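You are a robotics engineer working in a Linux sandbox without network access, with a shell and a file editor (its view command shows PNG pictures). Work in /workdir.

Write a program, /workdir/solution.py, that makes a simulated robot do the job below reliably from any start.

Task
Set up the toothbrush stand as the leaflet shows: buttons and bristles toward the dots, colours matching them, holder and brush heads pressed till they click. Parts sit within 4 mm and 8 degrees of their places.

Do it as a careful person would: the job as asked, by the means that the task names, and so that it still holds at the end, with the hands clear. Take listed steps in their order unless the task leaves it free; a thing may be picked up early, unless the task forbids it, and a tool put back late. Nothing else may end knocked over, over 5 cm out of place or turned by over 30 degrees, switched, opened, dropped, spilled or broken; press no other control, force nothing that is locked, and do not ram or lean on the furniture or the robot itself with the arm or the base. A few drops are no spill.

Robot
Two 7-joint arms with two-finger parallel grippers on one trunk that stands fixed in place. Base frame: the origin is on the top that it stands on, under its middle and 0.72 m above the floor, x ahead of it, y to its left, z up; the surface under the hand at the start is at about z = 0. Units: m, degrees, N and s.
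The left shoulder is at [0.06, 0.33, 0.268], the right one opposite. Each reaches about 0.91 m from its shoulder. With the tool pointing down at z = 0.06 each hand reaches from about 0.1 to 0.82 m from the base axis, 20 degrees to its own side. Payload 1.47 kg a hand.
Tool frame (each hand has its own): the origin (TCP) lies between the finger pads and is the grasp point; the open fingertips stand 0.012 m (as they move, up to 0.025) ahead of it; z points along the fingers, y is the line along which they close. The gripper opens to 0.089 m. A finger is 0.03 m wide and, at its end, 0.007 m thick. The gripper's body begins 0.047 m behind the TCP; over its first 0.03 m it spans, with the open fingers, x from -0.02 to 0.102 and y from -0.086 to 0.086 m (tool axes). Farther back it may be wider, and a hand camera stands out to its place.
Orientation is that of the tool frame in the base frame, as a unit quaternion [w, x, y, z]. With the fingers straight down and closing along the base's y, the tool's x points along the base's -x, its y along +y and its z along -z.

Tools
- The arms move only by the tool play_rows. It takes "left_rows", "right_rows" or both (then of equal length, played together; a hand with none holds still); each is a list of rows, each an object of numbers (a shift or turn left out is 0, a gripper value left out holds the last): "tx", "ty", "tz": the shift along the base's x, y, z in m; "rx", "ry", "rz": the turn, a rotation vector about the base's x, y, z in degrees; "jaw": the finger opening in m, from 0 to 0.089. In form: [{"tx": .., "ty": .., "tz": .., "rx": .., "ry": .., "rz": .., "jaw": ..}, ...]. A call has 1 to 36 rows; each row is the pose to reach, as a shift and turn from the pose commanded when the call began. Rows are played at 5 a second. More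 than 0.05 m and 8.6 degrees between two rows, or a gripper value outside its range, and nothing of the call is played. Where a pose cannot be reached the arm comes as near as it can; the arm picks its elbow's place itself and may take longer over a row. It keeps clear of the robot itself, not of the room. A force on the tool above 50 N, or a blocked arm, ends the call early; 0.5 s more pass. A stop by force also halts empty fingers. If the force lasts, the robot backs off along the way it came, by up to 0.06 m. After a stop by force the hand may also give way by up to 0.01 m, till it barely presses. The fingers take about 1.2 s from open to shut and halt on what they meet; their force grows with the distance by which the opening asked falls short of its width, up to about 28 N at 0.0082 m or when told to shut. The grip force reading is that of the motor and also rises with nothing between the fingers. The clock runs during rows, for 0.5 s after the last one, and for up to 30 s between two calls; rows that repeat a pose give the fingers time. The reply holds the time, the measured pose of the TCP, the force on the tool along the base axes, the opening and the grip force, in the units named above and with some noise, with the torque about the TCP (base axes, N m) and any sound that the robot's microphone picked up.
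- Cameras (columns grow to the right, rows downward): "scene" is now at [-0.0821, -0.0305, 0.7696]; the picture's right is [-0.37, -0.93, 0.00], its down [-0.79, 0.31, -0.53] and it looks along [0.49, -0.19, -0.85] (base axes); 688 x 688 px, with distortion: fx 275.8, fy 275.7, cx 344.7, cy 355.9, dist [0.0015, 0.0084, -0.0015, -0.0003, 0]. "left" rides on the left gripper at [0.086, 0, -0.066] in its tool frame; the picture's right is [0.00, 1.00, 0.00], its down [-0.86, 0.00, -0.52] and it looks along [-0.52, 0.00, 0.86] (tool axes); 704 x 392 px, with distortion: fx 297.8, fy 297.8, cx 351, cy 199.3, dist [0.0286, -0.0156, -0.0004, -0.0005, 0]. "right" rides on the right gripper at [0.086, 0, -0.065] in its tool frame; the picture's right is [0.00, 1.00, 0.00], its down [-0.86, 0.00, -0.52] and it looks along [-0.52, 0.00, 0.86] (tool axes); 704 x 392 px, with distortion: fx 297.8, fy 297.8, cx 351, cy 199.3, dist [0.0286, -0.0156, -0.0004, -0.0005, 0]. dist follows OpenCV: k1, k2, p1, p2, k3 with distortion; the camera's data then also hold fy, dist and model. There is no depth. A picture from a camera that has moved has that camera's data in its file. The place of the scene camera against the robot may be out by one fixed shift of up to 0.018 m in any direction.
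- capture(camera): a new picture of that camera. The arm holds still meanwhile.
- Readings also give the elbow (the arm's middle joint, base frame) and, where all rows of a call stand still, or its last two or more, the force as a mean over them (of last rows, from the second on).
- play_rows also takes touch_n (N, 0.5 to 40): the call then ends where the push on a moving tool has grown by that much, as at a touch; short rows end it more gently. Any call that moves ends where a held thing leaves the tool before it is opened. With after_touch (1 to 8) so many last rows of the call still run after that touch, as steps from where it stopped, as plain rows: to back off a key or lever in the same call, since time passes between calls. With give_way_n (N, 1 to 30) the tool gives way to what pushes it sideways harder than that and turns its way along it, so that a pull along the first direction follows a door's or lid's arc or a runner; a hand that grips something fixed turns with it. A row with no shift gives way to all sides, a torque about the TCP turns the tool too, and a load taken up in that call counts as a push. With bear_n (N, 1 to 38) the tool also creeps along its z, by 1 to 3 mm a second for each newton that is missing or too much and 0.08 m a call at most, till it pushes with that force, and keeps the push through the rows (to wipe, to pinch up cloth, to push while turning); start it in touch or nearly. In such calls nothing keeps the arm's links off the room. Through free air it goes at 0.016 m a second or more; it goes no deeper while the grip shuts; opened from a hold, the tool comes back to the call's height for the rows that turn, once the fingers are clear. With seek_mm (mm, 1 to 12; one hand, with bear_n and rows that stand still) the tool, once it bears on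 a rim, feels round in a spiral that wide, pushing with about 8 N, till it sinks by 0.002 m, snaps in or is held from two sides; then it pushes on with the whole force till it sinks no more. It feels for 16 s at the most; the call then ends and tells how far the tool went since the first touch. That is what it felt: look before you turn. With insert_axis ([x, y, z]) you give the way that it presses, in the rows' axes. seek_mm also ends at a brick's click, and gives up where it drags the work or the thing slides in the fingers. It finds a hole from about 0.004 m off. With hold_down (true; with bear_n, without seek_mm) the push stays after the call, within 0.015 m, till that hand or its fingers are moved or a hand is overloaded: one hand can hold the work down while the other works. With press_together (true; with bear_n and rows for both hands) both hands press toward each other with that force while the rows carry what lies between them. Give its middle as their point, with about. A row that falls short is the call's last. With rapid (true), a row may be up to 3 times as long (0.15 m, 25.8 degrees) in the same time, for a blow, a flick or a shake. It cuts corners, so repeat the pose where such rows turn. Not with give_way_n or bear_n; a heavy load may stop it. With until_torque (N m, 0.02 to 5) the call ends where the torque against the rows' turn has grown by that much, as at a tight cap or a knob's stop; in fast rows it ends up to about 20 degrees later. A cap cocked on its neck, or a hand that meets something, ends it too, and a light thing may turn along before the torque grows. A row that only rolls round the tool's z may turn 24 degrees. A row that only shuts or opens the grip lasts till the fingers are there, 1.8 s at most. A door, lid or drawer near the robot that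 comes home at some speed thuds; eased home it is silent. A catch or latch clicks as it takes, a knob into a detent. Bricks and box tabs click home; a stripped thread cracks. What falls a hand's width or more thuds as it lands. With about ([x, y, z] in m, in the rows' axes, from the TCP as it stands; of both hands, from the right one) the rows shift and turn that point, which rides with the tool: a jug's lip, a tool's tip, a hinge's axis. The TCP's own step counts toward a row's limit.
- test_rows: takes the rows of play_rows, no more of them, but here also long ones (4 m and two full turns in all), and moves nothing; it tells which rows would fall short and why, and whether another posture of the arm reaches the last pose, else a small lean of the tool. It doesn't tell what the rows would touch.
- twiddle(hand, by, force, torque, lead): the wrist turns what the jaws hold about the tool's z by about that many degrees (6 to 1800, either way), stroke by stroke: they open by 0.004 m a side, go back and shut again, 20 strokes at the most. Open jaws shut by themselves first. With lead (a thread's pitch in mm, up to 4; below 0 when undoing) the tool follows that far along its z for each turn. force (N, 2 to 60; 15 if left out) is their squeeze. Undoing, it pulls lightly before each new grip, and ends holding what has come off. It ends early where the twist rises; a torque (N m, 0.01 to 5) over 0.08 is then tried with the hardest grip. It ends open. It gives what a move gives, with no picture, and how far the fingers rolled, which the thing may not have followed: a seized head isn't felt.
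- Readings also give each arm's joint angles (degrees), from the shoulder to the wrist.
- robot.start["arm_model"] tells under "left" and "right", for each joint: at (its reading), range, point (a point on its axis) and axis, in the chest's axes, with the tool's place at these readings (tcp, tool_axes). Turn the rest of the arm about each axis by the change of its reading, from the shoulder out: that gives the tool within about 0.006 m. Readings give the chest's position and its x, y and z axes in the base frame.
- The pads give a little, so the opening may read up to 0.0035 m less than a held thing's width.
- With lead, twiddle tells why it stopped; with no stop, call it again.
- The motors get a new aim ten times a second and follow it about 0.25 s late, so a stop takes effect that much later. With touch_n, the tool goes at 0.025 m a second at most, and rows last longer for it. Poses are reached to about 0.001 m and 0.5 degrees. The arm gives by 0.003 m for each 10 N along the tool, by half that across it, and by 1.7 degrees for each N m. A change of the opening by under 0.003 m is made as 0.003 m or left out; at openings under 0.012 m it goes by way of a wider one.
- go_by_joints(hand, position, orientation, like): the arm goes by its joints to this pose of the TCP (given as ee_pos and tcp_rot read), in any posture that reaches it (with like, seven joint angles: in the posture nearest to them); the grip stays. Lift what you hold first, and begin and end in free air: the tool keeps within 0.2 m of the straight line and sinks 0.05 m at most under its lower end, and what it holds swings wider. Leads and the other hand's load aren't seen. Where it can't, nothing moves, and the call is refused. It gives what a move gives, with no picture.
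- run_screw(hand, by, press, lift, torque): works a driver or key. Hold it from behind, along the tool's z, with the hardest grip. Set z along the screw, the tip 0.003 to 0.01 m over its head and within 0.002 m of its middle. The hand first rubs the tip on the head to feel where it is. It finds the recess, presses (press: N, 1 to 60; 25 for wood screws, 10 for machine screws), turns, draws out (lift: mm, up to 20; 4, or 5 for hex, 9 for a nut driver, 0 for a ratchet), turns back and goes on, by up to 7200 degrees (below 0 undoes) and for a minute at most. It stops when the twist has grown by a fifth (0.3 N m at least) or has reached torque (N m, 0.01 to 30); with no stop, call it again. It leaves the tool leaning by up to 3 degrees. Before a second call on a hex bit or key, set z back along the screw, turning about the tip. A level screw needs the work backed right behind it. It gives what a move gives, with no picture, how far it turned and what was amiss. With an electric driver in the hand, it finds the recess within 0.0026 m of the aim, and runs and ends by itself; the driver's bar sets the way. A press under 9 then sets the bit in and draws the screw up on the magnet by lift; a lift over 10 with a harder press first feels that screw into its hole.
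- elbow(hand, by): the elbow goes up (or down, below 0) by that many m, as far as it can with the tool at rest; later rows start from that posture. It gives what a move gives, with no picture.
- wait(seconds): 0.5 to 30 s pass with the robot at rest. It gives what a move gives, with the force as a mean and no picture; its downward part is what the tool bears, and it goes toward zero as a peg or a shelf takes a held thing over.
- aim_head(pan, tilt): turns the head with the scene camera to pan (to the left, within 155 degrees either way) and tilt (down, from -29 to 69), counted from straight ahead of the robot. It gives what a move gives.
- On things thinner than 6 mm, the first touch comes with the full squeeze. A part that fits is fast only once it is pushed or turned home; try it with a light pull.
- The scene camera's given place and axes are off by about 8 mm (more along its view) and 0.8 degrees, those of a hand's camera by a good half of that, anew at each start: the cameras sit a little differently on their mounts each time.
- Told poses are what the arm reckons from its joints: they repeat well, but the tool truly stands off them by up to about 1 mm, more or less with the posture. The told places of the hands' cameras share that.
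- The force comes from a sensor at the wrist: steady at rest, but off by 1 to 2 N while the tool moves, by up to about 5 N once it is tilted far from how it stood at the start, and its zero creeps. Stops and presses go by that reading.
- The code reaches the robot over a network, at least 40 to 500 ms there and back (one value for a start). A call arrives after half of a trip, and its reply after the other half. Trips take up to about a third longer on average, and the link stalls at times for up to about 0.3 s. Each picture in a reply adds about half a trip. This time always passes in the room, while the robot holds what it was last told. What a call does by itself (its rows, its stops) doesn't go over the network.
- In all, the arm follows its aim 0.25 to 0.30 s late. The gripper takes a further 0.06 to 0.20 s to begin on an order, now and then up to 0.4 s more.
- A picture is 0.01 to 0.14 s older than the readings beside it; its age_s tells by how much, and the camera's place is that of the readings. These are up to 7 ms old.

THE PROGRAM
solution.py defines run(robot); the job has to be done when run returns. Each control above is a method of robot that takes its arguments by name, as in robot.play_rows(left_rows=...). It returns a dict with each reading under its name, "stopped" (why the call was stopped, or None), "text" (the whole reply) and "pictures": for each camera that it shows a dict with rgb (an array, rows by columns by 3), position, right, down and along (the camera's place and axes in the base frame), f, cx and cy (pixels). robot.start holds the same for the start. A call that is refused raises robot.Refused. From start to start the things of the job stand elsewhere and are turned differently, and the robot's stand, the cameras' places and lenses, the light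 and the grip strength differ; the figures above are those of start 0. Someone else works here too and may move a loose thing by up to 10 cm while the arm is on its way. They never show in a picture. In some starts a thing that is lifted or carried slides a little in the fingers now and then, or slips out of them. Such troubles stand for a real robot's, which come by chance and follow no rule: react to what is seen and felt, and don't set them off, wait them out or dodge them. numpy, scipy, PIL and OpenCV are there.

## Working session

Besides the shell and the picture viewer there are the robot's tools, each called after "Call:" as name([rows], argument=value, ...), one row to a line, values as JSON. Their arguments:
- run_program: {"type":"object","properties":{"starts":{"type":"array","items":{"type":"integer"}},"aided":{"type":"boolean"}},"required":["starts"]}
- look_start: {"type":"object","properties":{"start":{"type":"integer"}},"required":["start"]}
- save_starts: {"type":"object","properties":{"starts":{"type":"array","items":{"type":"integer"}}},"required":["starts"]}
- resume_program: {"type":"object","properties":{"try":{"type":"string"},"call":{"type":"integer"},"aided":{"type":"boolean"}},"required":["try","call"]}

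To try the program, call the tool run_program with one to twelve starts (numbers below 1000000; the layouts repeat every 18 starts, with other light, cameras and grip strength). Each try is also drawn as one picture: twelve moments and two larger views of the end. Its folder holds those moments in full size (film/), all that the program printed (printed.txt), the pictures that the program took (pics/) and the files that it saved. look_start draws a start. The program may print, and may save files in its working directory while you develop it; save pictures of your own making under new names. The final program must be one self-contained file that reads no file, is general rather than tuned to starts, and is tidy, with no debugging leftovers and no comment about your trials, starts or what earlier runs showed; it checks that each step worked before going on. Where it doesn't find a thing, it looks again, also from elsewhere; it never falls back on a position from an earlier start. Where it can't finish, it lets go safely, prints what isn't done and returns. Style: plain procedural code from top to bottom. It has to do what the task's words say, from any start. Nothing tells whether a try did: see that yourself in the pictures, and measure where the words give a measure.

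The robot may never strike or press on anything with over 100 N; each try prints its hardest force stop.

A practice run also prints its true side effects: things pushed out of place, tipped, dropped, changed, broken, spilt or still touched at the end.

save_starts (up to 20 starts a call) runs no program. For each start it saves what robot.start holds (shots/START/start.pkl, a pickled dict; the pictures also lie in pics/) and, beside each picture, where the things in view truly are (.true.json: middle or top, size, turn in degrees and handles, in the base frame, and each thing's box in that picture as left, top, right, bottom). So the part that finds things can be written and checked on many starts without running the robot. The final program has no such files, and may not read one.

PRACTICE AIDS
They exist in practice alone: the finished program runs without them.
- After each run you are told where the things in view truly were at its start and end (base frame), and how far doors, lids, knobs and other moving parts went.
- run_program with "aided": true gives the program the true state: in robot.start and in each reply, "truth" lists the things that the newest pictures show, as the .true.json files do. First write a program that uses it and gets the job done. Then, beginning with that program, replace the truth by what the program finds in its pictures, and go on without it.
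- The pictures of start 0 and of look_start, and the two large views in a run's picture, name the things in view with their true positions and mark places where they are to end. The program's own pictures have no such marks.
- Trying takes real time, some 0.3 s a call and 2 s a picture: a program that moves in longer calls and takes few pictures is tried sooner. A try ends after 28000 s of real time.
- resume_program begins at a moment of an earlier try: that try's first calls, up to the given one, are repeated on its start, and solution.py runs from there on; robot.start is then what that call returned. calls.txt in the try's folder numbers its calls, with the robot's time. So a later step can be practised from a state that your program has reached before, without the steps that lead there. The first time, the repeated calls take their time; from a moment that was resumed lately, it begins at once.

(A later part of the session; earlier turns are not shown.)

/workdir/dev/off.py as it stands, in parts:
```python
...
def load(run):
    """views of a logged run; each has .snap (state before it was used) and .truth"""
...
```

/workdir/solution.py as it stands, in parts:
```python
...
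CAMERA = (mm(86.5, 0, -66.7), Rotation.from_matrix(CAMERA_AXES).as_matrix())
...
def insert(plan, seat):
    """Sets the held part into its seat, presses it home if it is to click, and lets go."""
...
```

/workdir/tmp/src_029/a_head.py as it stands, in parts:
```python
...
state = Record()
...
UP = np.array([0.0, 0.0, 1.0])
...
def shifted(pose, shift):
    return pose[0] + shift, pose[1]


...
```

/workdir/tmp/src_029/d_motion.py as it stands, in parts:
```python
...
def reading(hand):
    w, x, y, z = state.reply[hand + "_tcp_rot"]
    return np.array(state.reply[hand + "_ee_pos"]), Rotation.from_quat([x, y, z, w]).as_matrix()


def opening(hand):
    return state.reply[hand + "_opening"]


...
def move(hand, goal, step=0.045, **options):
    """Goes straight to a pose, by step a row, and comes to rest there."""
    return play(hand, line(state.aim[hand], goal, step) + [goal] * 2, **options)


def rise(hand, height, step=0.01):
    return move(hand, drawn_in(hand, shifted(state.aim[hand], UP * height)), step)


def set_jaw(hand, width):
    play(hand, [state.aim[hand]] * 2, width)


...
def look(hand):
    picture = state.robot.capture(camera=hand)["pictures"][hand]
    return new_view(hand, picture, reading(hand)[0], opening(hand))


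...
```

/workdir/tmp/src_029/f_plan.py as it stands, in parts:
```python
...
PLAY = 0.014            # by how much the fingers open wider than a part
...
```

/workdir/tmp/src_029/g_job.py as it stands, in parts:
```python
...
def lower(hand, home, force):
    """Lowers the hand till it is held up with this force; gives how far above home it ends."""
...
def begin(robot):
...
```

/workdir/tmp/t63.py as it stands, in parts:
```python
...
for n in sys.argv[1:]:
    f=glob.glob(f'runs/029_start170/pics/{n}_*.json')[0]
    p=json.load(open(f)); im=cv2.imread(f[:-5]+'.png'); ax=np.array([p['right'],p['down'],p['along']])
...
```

View /workdir/tmp/b.png

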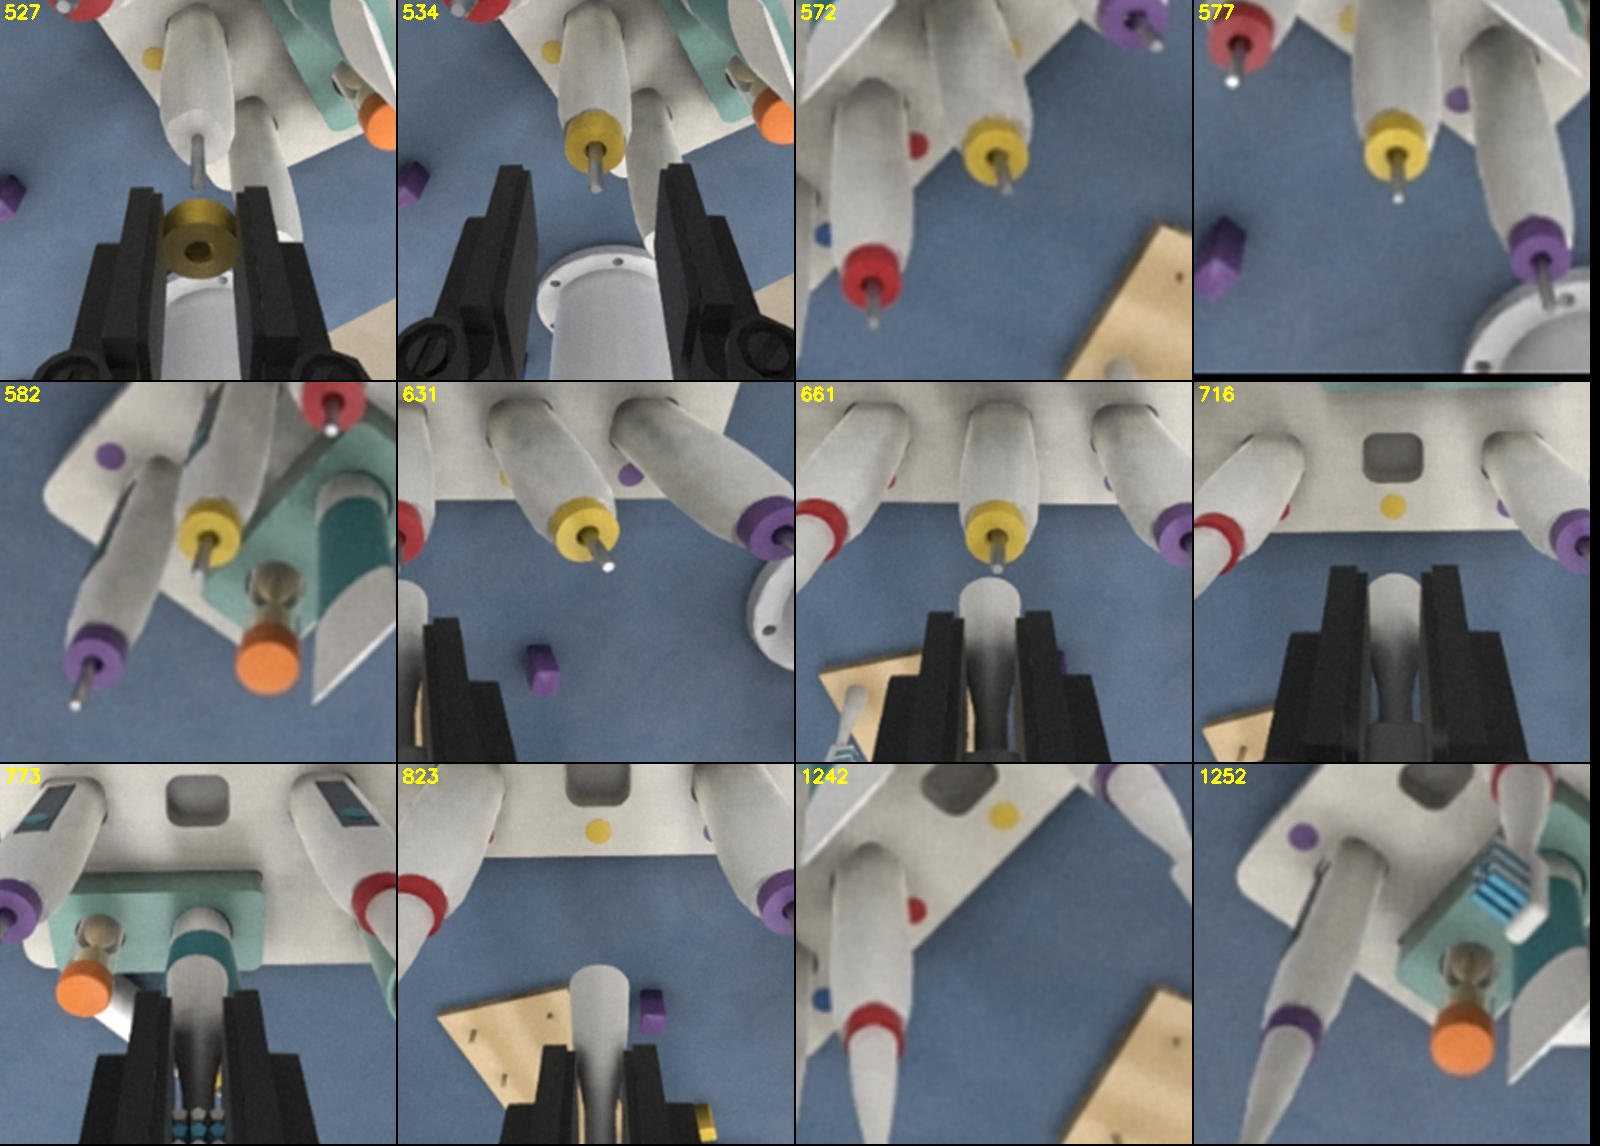

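```bash
cd /workdir; sed -n '551,560p;578,590p;607,633p' runs/029_start170/calls.txt | tr '\n' ';'; echo; sed -n 717,772p solution.py; sed -n 1193,1242p solution.py; cat > tmp/t64.py <<'E'
import sys,json; sys.path.insert(0,'dev')
from off import *
ims=[]
for n in sys.argv[1:]:
    f=glob.glob(f'runs/029_start170/pics/{n}_*.json')[0]; im=cv2.imread(f[:-5]+'.png'); cv2.putText(im,n,(4,18),0,.6,(0,255,255),2); ims.append(im)
rows=[np.hstack(ims[i:i+2]) for i in range(0,len(ims),2)]
cv2.imwrite('tmp/b.png',np.vstack(rows))
E
python tmp/t64.py 677 687 691 695 1687 1704
```

```text
551 850.9 s capture;552 852.6 s play_rows;553 854.2 s play_rows;554 856.8 s play_rows;555 858.9 s play_rows;556 862.3 s play_rows;557 864.2 s play_rows;558 866.4 s play_rows;559 866.5 s capture;560 867.7 s test_rows;578 895.4 s capture;579 898.0 s play_rows;580 899.6 s play_rows;581 900.8 s play_rows;582 902.4 s play_rows;583 904.8 s play_rows;584 906.6 s play_rows;585 910.2 s play_rows;586 913.0 s play_rows;587 914.4 s play_rows;588 916.6 s play_rows;589 916.7 s capture;590 917.6 s test_rows;607 943.9 s capture;608 946.2 s play_rows;609 947.8 s play_rows;610 950.5 s play_rows;611 952.4 s play_rows;612 955.3 s play_rows;613 958.1 s play_rows;614 961.2 s play_rows;615 965.0 s play_rows;616 967.0 s play_rows;617 968.0 s test_rows;618 968.5 s test_rows;619 973.3 s play_rows;620 974.7 s go_by_joints;621 977.4 s play_rows;622 977.5 s capture;623 979.6 s play_rows;624 980.9 s play_rows;625 983.1 s play_rows;626 985.0 s play_rows;627 985.1 s test_rows;628 990.5 s play_rows;629 992.1 s play_rows;630 993.4 s go_by_joints;631 995.2 s play_rows;632 995.3 s capture;633 995.5 s test_rows;
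def arrive(hand, reply, goal):
    """Takes note of the reply to a move; gives whether the hand got to its goal."""
    state.reply = reply
    state.heard += str(reply.get("heard", ""))
    position, axes = reading(hand)
    kept_axes = angle_between(axes, goal[1]) < 1.5
    there = not reply["stopped"] and kept_axes and distance(position, goal[0]) < 0.004
    state.aim[hand] = goal[0] if there else position, goal[1] if kept_axes else axes
    return there


def play(hand, poses, jaw=None, **options):
    """Plays one row for each pose; gives whether the hand arrived."""
    while poses:
        rows = rows_for(hand, poses, jaw, 170)
        try:
            reply = state.robot.play_rows(**{hand + "_rows": rows}, **options)
        except state.robot.Refused as refusal:
            raise Trouble("a move was refused: %s" % refusal) from None
        if not arrive(hand, reply, poses[len(rows) - 1]):
            return False
        poses = poses[len(rows):]
    return True


def move(hand, goal, step=0.045, **options):
    """Goes straight to a pose, by step a row, and comes to rest there."""
    return play(hand, line(state.aim[hand], goal, step) + [goal] * 2, **options)


def rise(hand, height, step=0.01):
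    return move(hand, drawn_in(hand, shifted(state.aim[hand], UP * height)), step)


def set_jaw(hand, width):
    play(hand, [state.aim[hand]] * 2, width)


def go_by_joints(hand, pose):
    """Goes to a pose nearby, in the posture that has the elbow at the top; gives whether the hand arrived."""
    like = joints(hand)
    like[0], like[2], like[4] = -SIDE[hand] * float(to_polar(hand, pose)[1]), 0, like[4] - like[2]
    x, y, z, w = Rotation.from_matrix(pose[1]).as_quat().tolist()
    try:
        reply = state.robot.go_by_joints(hand=hand, position=pose[0].tolist(), orientation=[w, x, y, z], like=like)
    except state.robot.Refused:
        return False
    return arrive(hand, reply, pose)


def look(hand):
    picture = state.robot.capture(camera=hand)["pictures"][hand]
    return new_view(hand, picture, reading(hand)[0], opening(hand))


# ---------------------------------------------------------------- keeping clear
def plain_views(views, thing, share):
    """The best of the views that have this share of a thing in plain sight."""
    points = put(thing.pose, corners(thing))
    return [view for view in best_views(views, thing, 6) if in_sight(view, thing, points).mean() > share][:3]


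def review(views):
    """Forgets the loose things that the views don't show where they were."""
    for thing in [thing for name in WANTED for thing in loose(name)]:
        near = plain_views(views, thing, 0.7)
        if len(near) > 1 and not refit(near, thing, (2, 2, 0, 0, 0, 1), 0.3):
            state.things.remove(thing)


def follow_base(views):
    """Brings the base's pose up to date, with all that is on it, also where it has been moved."""
    base = named("base")[0]
    near = best_views(views, base, 3)
    if not near or refit(near, base, (2, 2, 0, 0, 0, 1), FOUND):
        return
    views, before, trials = views + views_round(base.pose[0]), base.pose, []
    for spot, _ in list(likely_spots(views, base, STANDING, before[0], 0.25, 4)):
        for yaw in (0, 180):
            place(base, (spot[0], turn("z", yaw) @ spot[1]))
            trials.append((fit(best_views(views, base, 3), base, (20, 20, 0, 0, 0, 10), (16, 10, 6, 3, 2)), base.pose))
    support, pose = max(trials, key=lambda trial: trial[0])
    place(base, pose if support > FOUND else before)


def account_for_things(views, point):
    """Checks the things against views of a place, and looks over the table for as long as any is missing."""
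    review(views)
    find_things(views, point, 0.3, True, SURE)
    for hand, stations in ((state.main, MAIN_STATIONS), (other_hand(state.main), OTHER_STATIONS), (state.main, SPARE_STATIONS)):
        if missing():
            views = views + table_views(hand, stations)
            review(views)
            find_things(views, table_middle(), 0.75, True, SURE if stations is MAIN_STATIONS else FOUND)
    face_heads(views)
    face_covers(views)
    face_handles(views)
    state.bare |= colour_map(views, "table", TABLE_GRID) > 0.7


def look_again(point):
    views = views_round(point * [1, 1, 0])
    follow_base(views)
    account_for_things(views, point)
```

View /workdir/tmp/b.png

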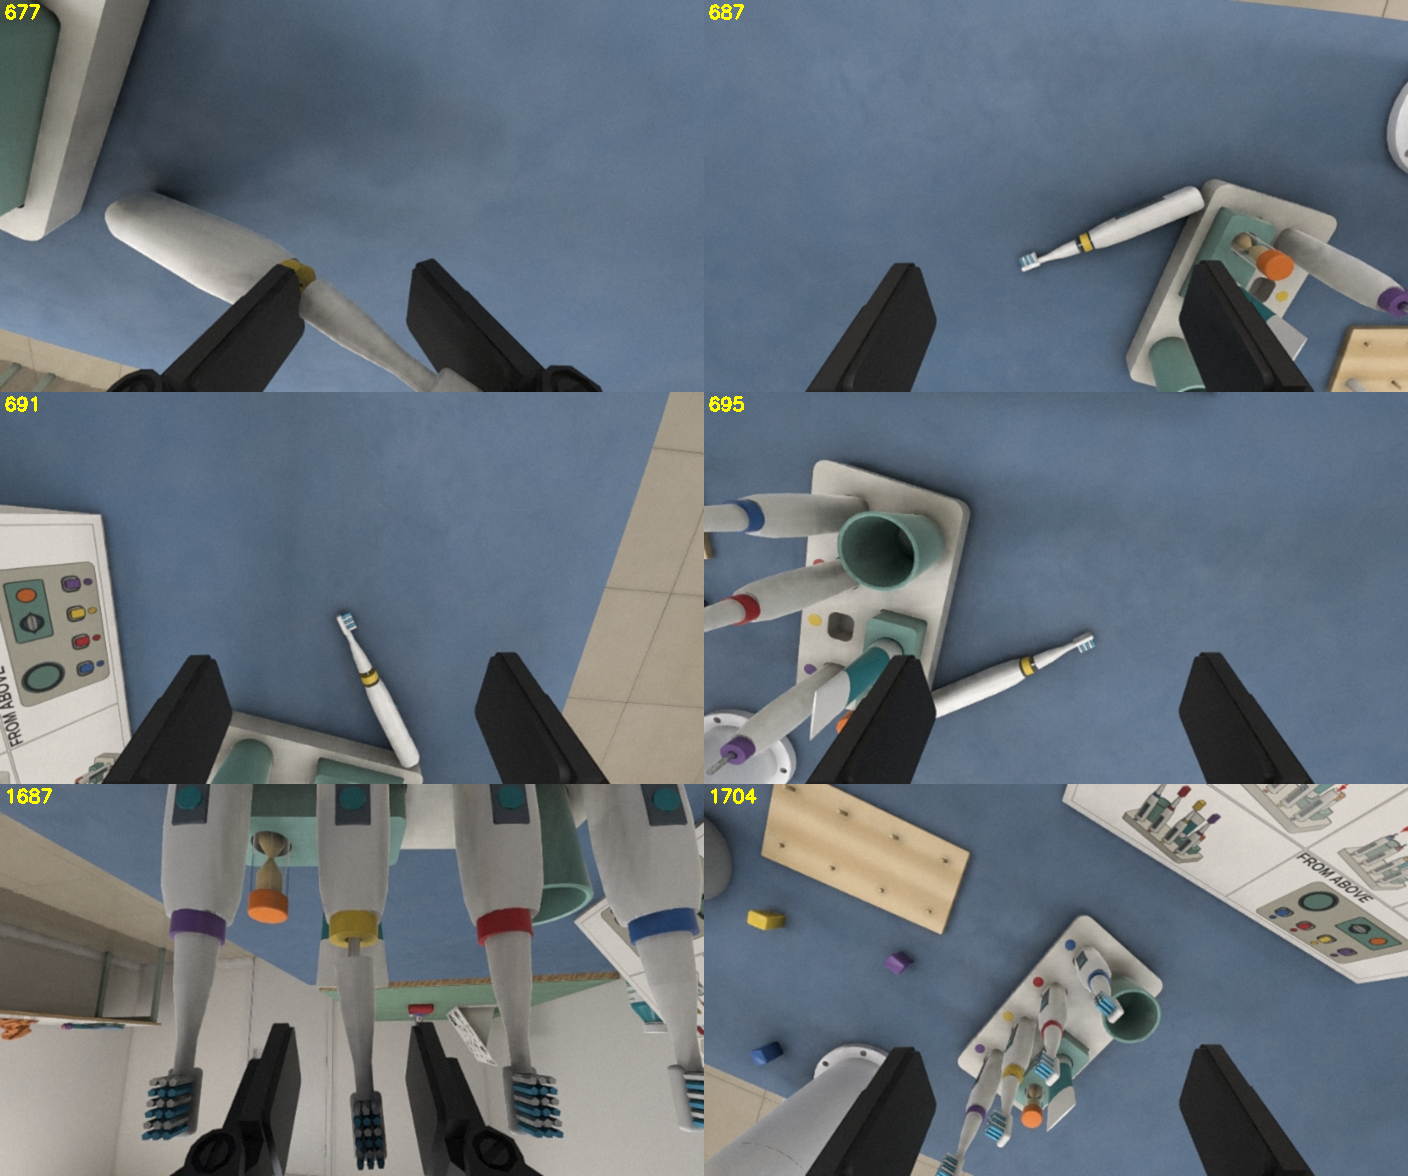

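```bash
cd /workdir; for d in runs/029_start*; do a=$(ls -tr $d/pics | head -1); b=$(ls -t $d/pics | head -1); echo $d $(date -r $d/pics/$a +%T) $(date -r $d/pics/$b +%T) $(date -r $d/solution.py +%T) $(date -r $d/calls.txt +%T) $(wc -l < $d/calls.txt); done; for d in runs/028_start*; do echo $d $(date -r $d/solution.py +%T) $(date -r $d/calls.txt +%T) $(wc -l < $d/calls.txt); done; nproc; ls src dev; cat dev/build.sh; grep -n "doesn't click" -r src; grep -n "SQUEEZE\|^PLAY\|^LIFT\|^HOVER\|SEARCH_STEPS" solution.py | head; sed -n 1270,1297p solution.py
```

```text
runs/029_start139 00:00:00 00:00:00 13:43:59 00:00:00 926
runs/029_start140 00:00:00 00:00:00 13:44:04 00:00:00 747
runs/029_start143 00:00:00 00:00:00 13:43:29 00:00:00 924
runs/029_start144 00:00:00 00:00:00 13:44:41 00:00:00 835
runs/029_start149 00:00:00 00:00:00 13:44:46 00:00:00 828
runs/029_start151 00:00:00 00:00:00 13:43:30 00:00:00 784
runs/029_start153 00:00:00 00:00:00 13:44:01 00:00:00 738
runs/029_start156 00:00:00 00:00:00 13:44:46 00:00:00 808
runs/029_start159 00:00:00 00:00:00 13:43:29 00:00:00 833
runs/029_start165 00:00:00 00:00:00 13:44:01 00:00:00 997
runs/029_start170 00:00:00 00:00:00 13:44:37 00:00:00 2326
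runs/029_start172 00:00:00 00:00:00 13:43:29 00:00:00 789
runs/028_start118 13:25:08 00:00:00 270
runs/028_start133 13:25:08 00:00:00 256
runs/028_start136 13:25:08 00:00:00 272
runs/028_start138 13:25:43 00:00:00 261
runs/028_start154 13:25:40 00:00:00 244
runs/028_start64 13:25:41 00:00:00 297
runs/028_start82 13:25:08 00:00:00 359
2
dev:
ba.py
base.py
build.sh
cal8.py
col.py
data.py
drop.py
ed.py
fk.py
geo.py
ins.py
lg.sh
mont.py
mos.py
mot.py
moved.py
off.py
probe111.py
short.py
show.py
side.py
sum.sh
wrap.py

src:
a_head.py
b_shapes.py
c_vision.py
d_motion.py
e_find.py
f_plan.py
g_job.py
#!/bin/bash
# build.sh dev  -> solution.py with logging ; build.sh final -> clean solution.py
cd /workdir; cat src/*.py > solution.py
[ "$1" = dev ] && cat dev/wrap.py >> solution.py
[ -n "$2" ] && cat $2 >> solution.py
python -c "import ast;ast.parse(open('solution.py').read())" && wc -l solution.py
src/g_job.py:162:        raise Trouble("the %s doesn't click" % part.name)
1292:PLAY = 0.014            # by how much the fingers open wider than a part
1293:SQUEEZE = 0.009         # by how much they are told to shut narrower
1294:LIFT = 0.03             # how far a part is lifted off the table, or off its seat, before it is carried
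1295:HOVER = 0.016           # how far above its seat a part is looked at
1597:SEARCH_STEPS = [(0, 0), (0, 0), (1.3, 0), (-1.3, 0), (0, 1.3), (0, -1.3), (2.5, 0), (-2.5, 0)]
1622:    state.squeeze = max(narrowest - SQUEEZE, 0)
1733:    for across in SEARCH_STEPS:
    "tube": [((0, 180), 11, 86)],
    "timer": [(ANY_YAW, 22.6, 52)],
    "tumbler": [(ANY_YAW, 57, 54)],
    "handle": [((0, 180), 23.7, 82), ((90, 270), 28.7, 82)],
    "ring": [(ANY_YAW, 18.2, 1.2)],
    "head": [((0, 90, 180, 270), 10.8, 22)],
    "cover": [((0, 180), 20.1, 8), ((90, 270), 16.4, 8)],
}
# Rough grasps, from any side, will do for moving a part but not for fitting it. For standing parts:
# the height of the fingertips, how far off the pads' middle it is taken (mm), and the most that the hand may lean.
STANDING_GRASPS = {"cover": [(13, 0, 48), (13, 9, 36), (13, -9, 36)], "ring": [(1.2, 9, 0), (1.2, -9, 0)],
                   "tube": [(52, 0, 48)], "handle": [(82, 0, 48)], "head": [(22, 0, 48)]}
# For fallen parts: the places along them at which they may be taken across; short ones may be taken end to end.
FALLEN_GRASPS = {"cover": [9], "tube": [52, 30, 8], "timer": [33, 8], "tumbler": [34, 14], "handle": [82, 50, 20],
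                 "head": [22, 6]}
SHORT = ("holder", "timer", "tumbler", "ring", "cover", "head")
# The turns that leave a part looking the same.
LIKE_TURNS = {"tube": [0, 180], "cover": [0, 180], "timer": ANY_YAW, "tumbler": ANY_YAW, "ring": ANY_YAW}
MOST_LEAN = 66
PRESS_LEAN = 31         # the lean beyond which a part slides in the fingers when it is pressed home
BY_PEDESTAL = 0.115     # this near its own pedestal, a hand gets down best if it is square to the arm
TIGHT_FOLD = 0.175      # with the forearm's end this near the shoulder, even a short move may fling the elbow aside
PLAY = 0.014            # by how much the fingers open wider than a part
SQUEEZE = 0.009         # by how much they are told to shut narrower
LIFT = 0.03             # how far a part is lifted off the table, or off its seat, before it is carried
HOVER = 0.016           # how far above its seat a part is looked at
```

```bash
cd /workdir; for r in $(ls runs | cut -d_ -f1 | sort -u); do n=$(ls -d runs/${r}_* | wc -l); t=$(for d in runs/${r}_*; do date -r $d/solution.py +%T 2>/dev/null; done | sort | head -1); e=$(for d in runs/${r}_*; do stat -c %z $d/calls.txt 2>/dev/null | cut -c12-19; done | sort | tr '\n' ' '); m=$(for d in runs/${r}_*; do wc -l < $d/calls.txt; done | sort -n | tr '\n' ' '); echo "$r n=$n start=$t end=$e calls=$m"; done
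```

```text
002 n=1 start= end= calls=
003 n=1 start=17:57:25 end=17:57:39  calls=2 
004 n=1 start=17:58:20 end=17:58:59  calls=18 
005 n=1 start=18:00:03 end=18:01:09  calls=31 
006 n=1 start=18:03:38 end=18:05:13  calls=53 
007 n=4 start=18:06:09 end=18:06:56 18:07:00 18:07:02 18:07:06  calls=37 37 37 37 
008 n=8 start=18:09:44 end=18:11:31 18:11:31 18:11:45 18:11:57 18:12:07 18:12:07 18:12:08 18:12:26  calls=44 44 44 45 45 45 45 45 
009 n=1 start=18:15:34 end=18:19:13  calls=71 
010 n=1 start=18:40:13 end=18:52:04  calls=305 
011 n=2 start=18:58:54 end=19:00:38 19:00:53  calls=34 38 
012 n=2 start=19:03:11 end=19:06:33 19:07:24  calls=51 54 
013 n=2 start=19:11:57 end=19:18:37 19:37:19  calls=81 434 
014 n=4 start=19:52:23 end=20:25:03 20:25:26 20:26:46 20:27:26  calls=503 504 535 545 
015 n=7 start=20:44:20 end=21:16:47 21:16:59 21:21:02 21:28:08 21:29:28 21:30:49 21:31:13  calls=484 514 580 615 643 664 686 
016 n=1 start=21:39:48 end=22:00:36  calls=496 
017 n=6 start=22:24:31 end=23:00:30 23:01:58 23:04:27 23:05:26 23:05:56 23:45:21  calls=840 842 846 876 957 2162 
018 n=12 start=00:10:35 end=00:24:20 00:28:26 00:33:24 00:36:27 00:44:46 00:47:07 00:49:08 00:50:50 00:52:15 00:57:24 01:16:02 01:18:32  calls=220 325 421 456 552 809 823 895 911 926 1383 1599 
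019 n=12 start=02:20:37 end=02:30:01 02:34:50 02:43:22 02:49:13 02:58:44 03:01:27 03:03:34 03:04:01 03:04:03 03:05:32 03:06:10 03:57:16  calls=118 303 548 674 842 907 943 971 989 1008 1094 2033 
020 n=12 start=04:14:47 end=04:39:50 05:01:03 05:01:52 05:04:01 05:05:31 05:08:08 05:11:26 05:11:38 05:16:49 05:16:58 05:22:15 05:22:43  calls=221 847 876 930 944 1101 1126 1199 1248 1256 1331 1347 
021 n=12 start=05:33:15 end=06:08:12 06:08:52 06:09:55 06:11:36 06:12:22 06:14:44 06:14:50 06:14:58 06:15:00 06:18:24 06:22:13 06:29:08  calls=714 737 819 850 852 863 899 908 932 949 1023 1160 
022 n=12 start=06:38:54 end=07:21:31 07:25:57 07:26:00 07:26:16 07:28:33 07:30:27 07:31:20 07:33:31 07:34:34 07:49:21 07:49:49 07:53:19  calls=846 878 962 973 1012 1029 1060 1127 1196 1344 1409 1810 
023 n=12 start=08:37:32 end=09:15:15 09:15:28 09:15:37 09:16:57 09:19:26 09:20:56 09:21:29 09:21:34 09:22:24 09:26:09 09:30:39 09:33:49  calls=728 736 749 752 828 843 875 903 907 922 1034 1173 
024 n=1 start=09:38:13 end=10:14:26  calls=978 
025 n=12 start=10:39:07 end=11:18:51 11:22:06 11:24:51 11:26:19 11:27:02 11:28:02 11:28:57 11:28:58 11:30:37 11:37:00 11:42:19 11:45:39  calls=731 743 799 799 815 835 860 895 929 962 1008 1129 
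026 n=1 start=11:48:03 end=11:52:53  calls=109 
027 n=12 start=11:53:59 end=12:36:59 12:37:48 12:40:34 12:40:48 12:41:38 12:42:05 12:42:48 12:42:53 12:44:57 12:47:05 12:47:49 13:17:10  calls=726 731 734 742 765 767 799 800 826 886 991 1922 
028 n=7 start=13:25:08 end=13:38:02 13:38:13 13:38:50 13:38:51 13:39:46 13:40:29 13:42:01  calls=244 256 261 270 272 297 359 
029 n=12 start=13:43:29 end=14:19:01 14:22:37 14:24:01 14:24:07 14:24:18 14:24:46 14:25:19 14:26:19 14:28:01 14:28:27 14:32:04 16:21:17  calls=738 747 784 789 808 828 833 835 924 926 997 2326 
bash: runs/002_start1/calls.txt: No such file or directory
```

```bash
cd /workdir; cat > tmp/probe170.py <<'E'


def run(robot):
    begin(robot)
    hand = "right"
    def tell(tag, r):
        print(tag, np.round(np.array(r["right_ee_pos"]) * 1000, 1), "F", r["right_ft_force"], "T", r["right_ft_torque"], "open", r["right_opening"],
              "grip", r["right_finger_force"], "stopped", r["stopped"], "heard", r.get("heard"))
    print(robot.start["text"]); tell("start", robot.start)
    look(hand)
    pos, axes = reading(hand)
    home = (np.r_[pos[:2], 0.179], axes)
    set_jaw(hand, opening(hand) + PLAY); tell("opened", state.reply)
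    move(hand, shifted(home, UP * 0.006), 0.005, touch_n=5); tell("up", state.reply)
    look(hand)
    set_jaw(hand, 0.0018); tell("shut", state.reply)
    state.heard = ""
    for force in (28, 38):
        if "snap" not in state.heard:
            lower(hand, home, force); tell("press %d" % force, state.reply)
    look(hand)
    set_jaw(hand, opening(hand) + PLAY)
    rise(hand, 0.05)
    look(hand)
E
bash dev/build.sh final tmp/probe170.py; grep -l "doesn't click" runs/*/printed.txt
```

```text
1955 solution.py
runs/023_start116/printed.txt
runs/029_start170/printed.txt
```

Call:
resume_program(try="029_start170", call=615)

```text
start 170: the program ran to its end; ended at 986 s after 12 calls; force stops 0; side effects: teeth head is still touched; picture: runs/030_start170/film.png
truly, at the start (base frame, m): toothbrush base middle [0.346, -0.31, 0.013], turned -147.0 degrees; toothbrush handle middle [0.573, -0.291, 0.07], turned -66.0 degrees; colour ring middle [0.149, -0.241, 0.004], turned -90.0 degrees; bristle cover middle [-0.032, -0.246, 0.013], turned -6.0 degrees; toothbrush handle middle [0.616, -0.349, 0.07], turned -76.0 degrees; colour ring middle [0.294, -0.159, 0.004], turned 89.0 degrees; bristle cover middle [0.342, 0.044, 0.013], turned -108.0 degrees; toothbrush handle middle [0.558, -0.419, 0.07], turned -50.0 degrees; colour ring middle [0.272, 0.166, 0.004], turned 41.0 degrees; bristle cover middle [0.061, -0.093, 0.013], turned 49.0 degrees; toothbrush handle middle [0.624, -0.527, 0.07], turned -26.0 degrees; colour ring middle [-0.041, -0.162, 0.004], turned 36.0 degrees; bristle cover middle [0.186, -0.183, 0.013], turned 29.0 degrees; tooth tumbler middle [0.714, -0.468, 0.038], turned -73.0 degrees; mint paste tube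 middle [0.38, -0.497, 0.056], turned 177.0 degrees; sand timer middle [0.443, -0.583, 0.038], turned -161.0 degrees
truly, at the end (base frame, m): toothbrush base middle [0.346, -0.31, 0.013], turned -147.0 degrees; toothbrush handle middle [0.355, -0.271, 0.078], turned -146.0 degrees; colour ring middle [0.404, -0.239, 0.127], turned -114.0 degrees; bristle cover middle [-0.032, -0.246, 0.013], turned -6.0 degrees; toothbrush handle middle [0.404, -0.239, 0.078], turned -142.0 degrees; colour ring middle [0.354, -0.271, 0.127], turned 71.0 degrees; bristle cover middle [0.342, 0.044, 0.013], turned -108.0 degrees; toothbrush handle middle [0.257, -0.334, 0.078], turned -145.0 degrees; colour ring middle [0.309, -0.3, 0.127], turned -27.0 degrees; bristle cover middle [0.061, -0.093, 0.013], turned 49.0 degrees; toothbrush handle middle [0.308, -0.301, 0.079], turned -153.0 degrees; colour ring middle [0.258, -0.334, 0.127], turned -9.0 degrees; bristle cover middle [0.186, -0.183, 0.013], turned 29.0 degrees; tooth tumbler middle [0.429, -0.294, 0.054], turned -53.0 degrees; mint paste tube middle [0.339, -0.351, 0.082], turned -147.0 degrees; sand timer middle [0.298, -0.379, 0.058], turned -135.0 degrees
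time_s: 965.0
left_ee_pos: [0.2592, 0.3475, 0.45]
left_tcp_rot: [0.001, 0.301, 0.953, 0.002]
left_ft_force: [0.5, 0.3, 0.2]
left_mean force: [0.56, 0.21, 0.34]
left_ft_torque: [-0.02, 0.11, 0.01]
left_opening: 0.0888
left_finger_force: 0.0
left_joint angles: [2.5, -46.1, -3.1, 116.4, -2.6, 109.4, 144.4]
left_elbow: [-0.1141, 0.3411, 0.5089]
right_ee_pos: [0.3224, -0.3005, 0.1815]
right_tcp_rot: [0.0, 0.882, -0.47, 0.017]
right_ft_force: [-3.9, -1.8, 2.9]
right_mean force: [-6.28, -2.58, 36.09]
right_ft_torque: [-0.12, 0.53, 0.03]
right_opening: 0.0115
right_finger_force: 25.1
right_joint angles: [1.7, -42.1, 5.3, 160.3, 2.9, 60.1, 60.4]
right_elbow: [-0.0981, -0.3299, 0.5199]
right joints allow a turn about the tool's z of: [150.0, -300.0]
chest position: [-0.0, 0.0001, 0.2681]
chest axes: [[1.0, 0.0, 0.0], [0.0, 1.0, 0.0], [0.0, 0.0, 1.0]]
head pan, tilt: [-17.4, 61.4]
stopped in row 16 (right hand): the force on the tool changed by as much as was asked; the commanded pose now lies on the row's line, as far along as the tool got
start [ 322.4 -300.5  181.5] F [-3.9, -1.8, 2.9] T [-0.12, 0.53, 0.03] open 0.0115 grip 25.1 stopped stopped in row 16 (right hand): the force on the tool changed by as much as was asked; the commanded pose now lies on the row's line, as far along as the tool got heard None
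opened [ 321.8 -301.   181.8] F [-0.2, -0.3, -0.2] T [0.03, -0.02, 0.01] open 0.0252 grip 0.0 stopped None heard None
up [ 323.6 -300.   184.6] F [-0.3, -0.5, -0.6] T [0.06, -0.04, 0.01] open 0.0252 grip 0.2 stopped None heard None
shut [ 322.2 -300.7  183.9] F [-3.2, -2.1, 0.9] T [-0.2, 0.37, 0.03] open 0.0112 grip 25.8 stopped None heard None
press 28 [ 324.2 -300.9  184.2] F [-3.8, -2.5, 3.9] T [-0.17, 0.38, 0.04] open 0.0112 grip 26.0 stopped stopped in row 13 (right hand): the force on the tool changed by as much as was asked; the commanded pose now lies on the row's line, as far along as the tool got heard None
press 38 [ 329.  -300.4  158.7] F [-5.5, -4.9, 32.9] T [-0.2, 0.57, 0.06] open 0.0144 grip 27.7 stopped None heard snap
```

```bash
cd /workdir; wc -l solution.py; cmp solution.py tmp/final_029.py; sed -n 688,708p tmp/final_029.py; python - <<'E'
import sys,json; sys.path.insert(0,'dev')
from off import *
p=json.load(open(glob.glob('runs/029_start170/pics/661_*.json')[0]))
ax=np.array([p['right'],p['down'],p['along']]).T; R=Rotation.from_matrix(ax@CAMERA[1].T).as_matrix(); print(np.array(p['position'])-R@CAMERA[0], R.round(4).tolist())
fs=sorted(f for f in glob.glob('runs/030_start170/pics/*right.png'))[-4:]; print(fs)
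ims=[cv2.imread(f) for f in fs]
cv2.imwrite('tmp/b.png',np.vstack([np.hstack(ims[:2]),np.hstack(ims[2:4])]))
E
```

```text
1955 solution.py
def line(start, goal, step=0.045):
    """Poses along the straight way to a goal, at most a row apart."""
    shift, spin = goal[0] - start[0], Rotation.from_matrix(goal[1] @ start[1].T).as_rotvec()
    count = int(max(np.linalg.norm(shift) / step, np.degrees(np.linalg.norm(spin)) / 8.3)) + 1
    return [(start[0] + shift * k / count, Rotation.from_rotvec(spin * k / count).as_matrix() @ start[1])
            for k in range(1, count + 1)]


def rows_for(hand, poses, jaw, longest_turn):
    """Rows for the poses, up to the one that is turned farther than this from the hand's aim."""
    position, axes = state.aim[hand]
    rows, spin = [], np.zeros(3)
    for p, r in poses[:36]:
        short = Rotation.from_matrix(r @ axes.T).as_rotvec(degrees=True)
        spin = min(short, short * (1 - 360 / (np.linalg.norm(short) + 1e-9)), key=lambda way: distance(way, spin))
        if np.linalg.norm(spin) > longest_turn:
            break
        rows.append(dict(zip(("tx", "ty", "tz", "rx", "ry", "rz"), np.r_[p - position, spin].tolist())))
    return rows if jaw is None else [dict(row, jaw=float(np.clip(jaw, 0, WIDE))) for row in rows]


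[ 0.3066 -0.3009  0.2115] [[0.5577, -0.8292, 0.0356], [-0.8297, -0.5582, -0.0041], [0.0233, -0.0272, -0.9994]]
['runs/030_start170/pics/671_right.png', 'runs/030_start170/pics/674_right.png', 'runs/030_start170/pics/680_right.png', 'runs/030_start170/pics/683_right.png']cmp: EOF on ‘tmp/final_029.py’ after byte 90165, line 1931
```

View /workdir/tmp/b.png

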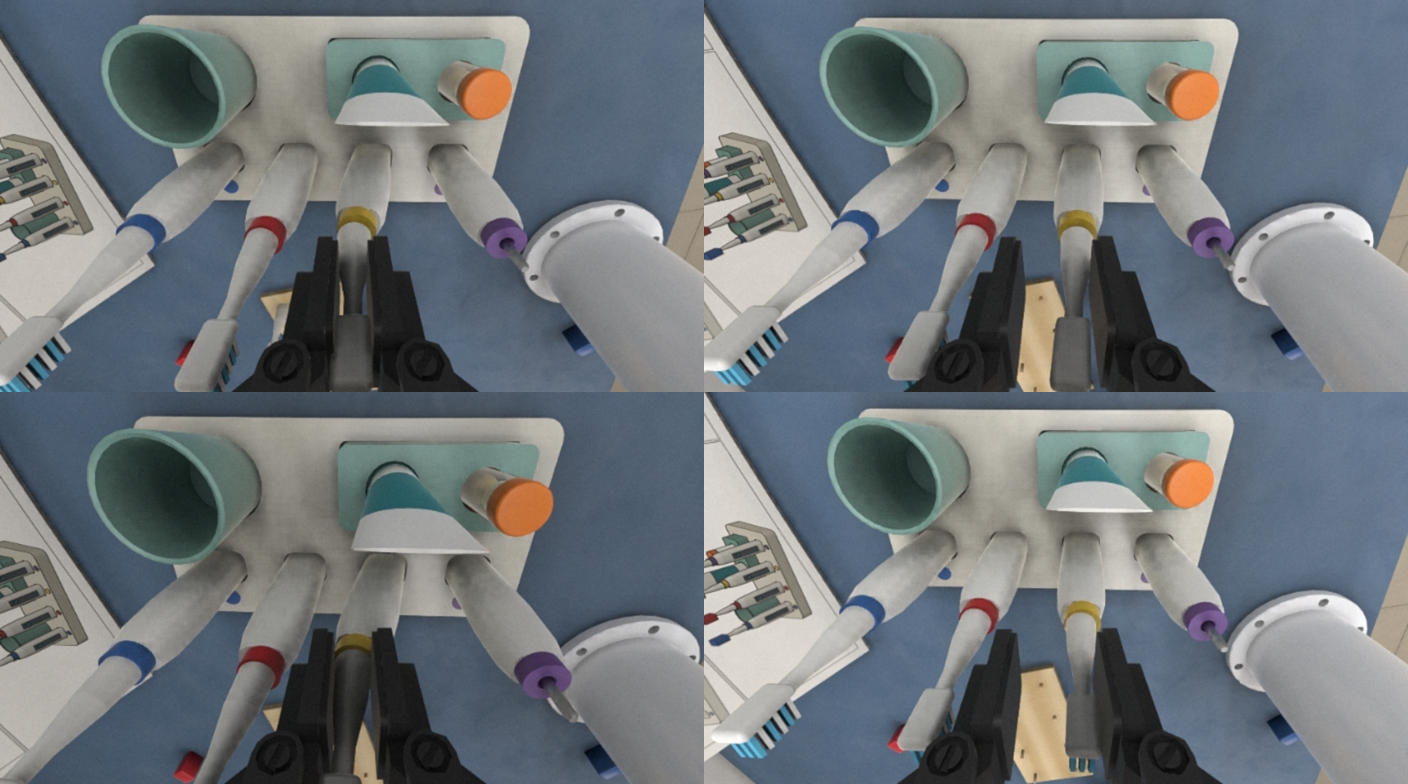

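```bash
cd /workdir; cp tmp/final_029.py solution.py && cmp solution.py runs/029_start172/solution.py && echo "identical to the file of the last run_program call"; grep -c "^def run" solution.py
```

```text
identical to the file of the last run_program call
1
```

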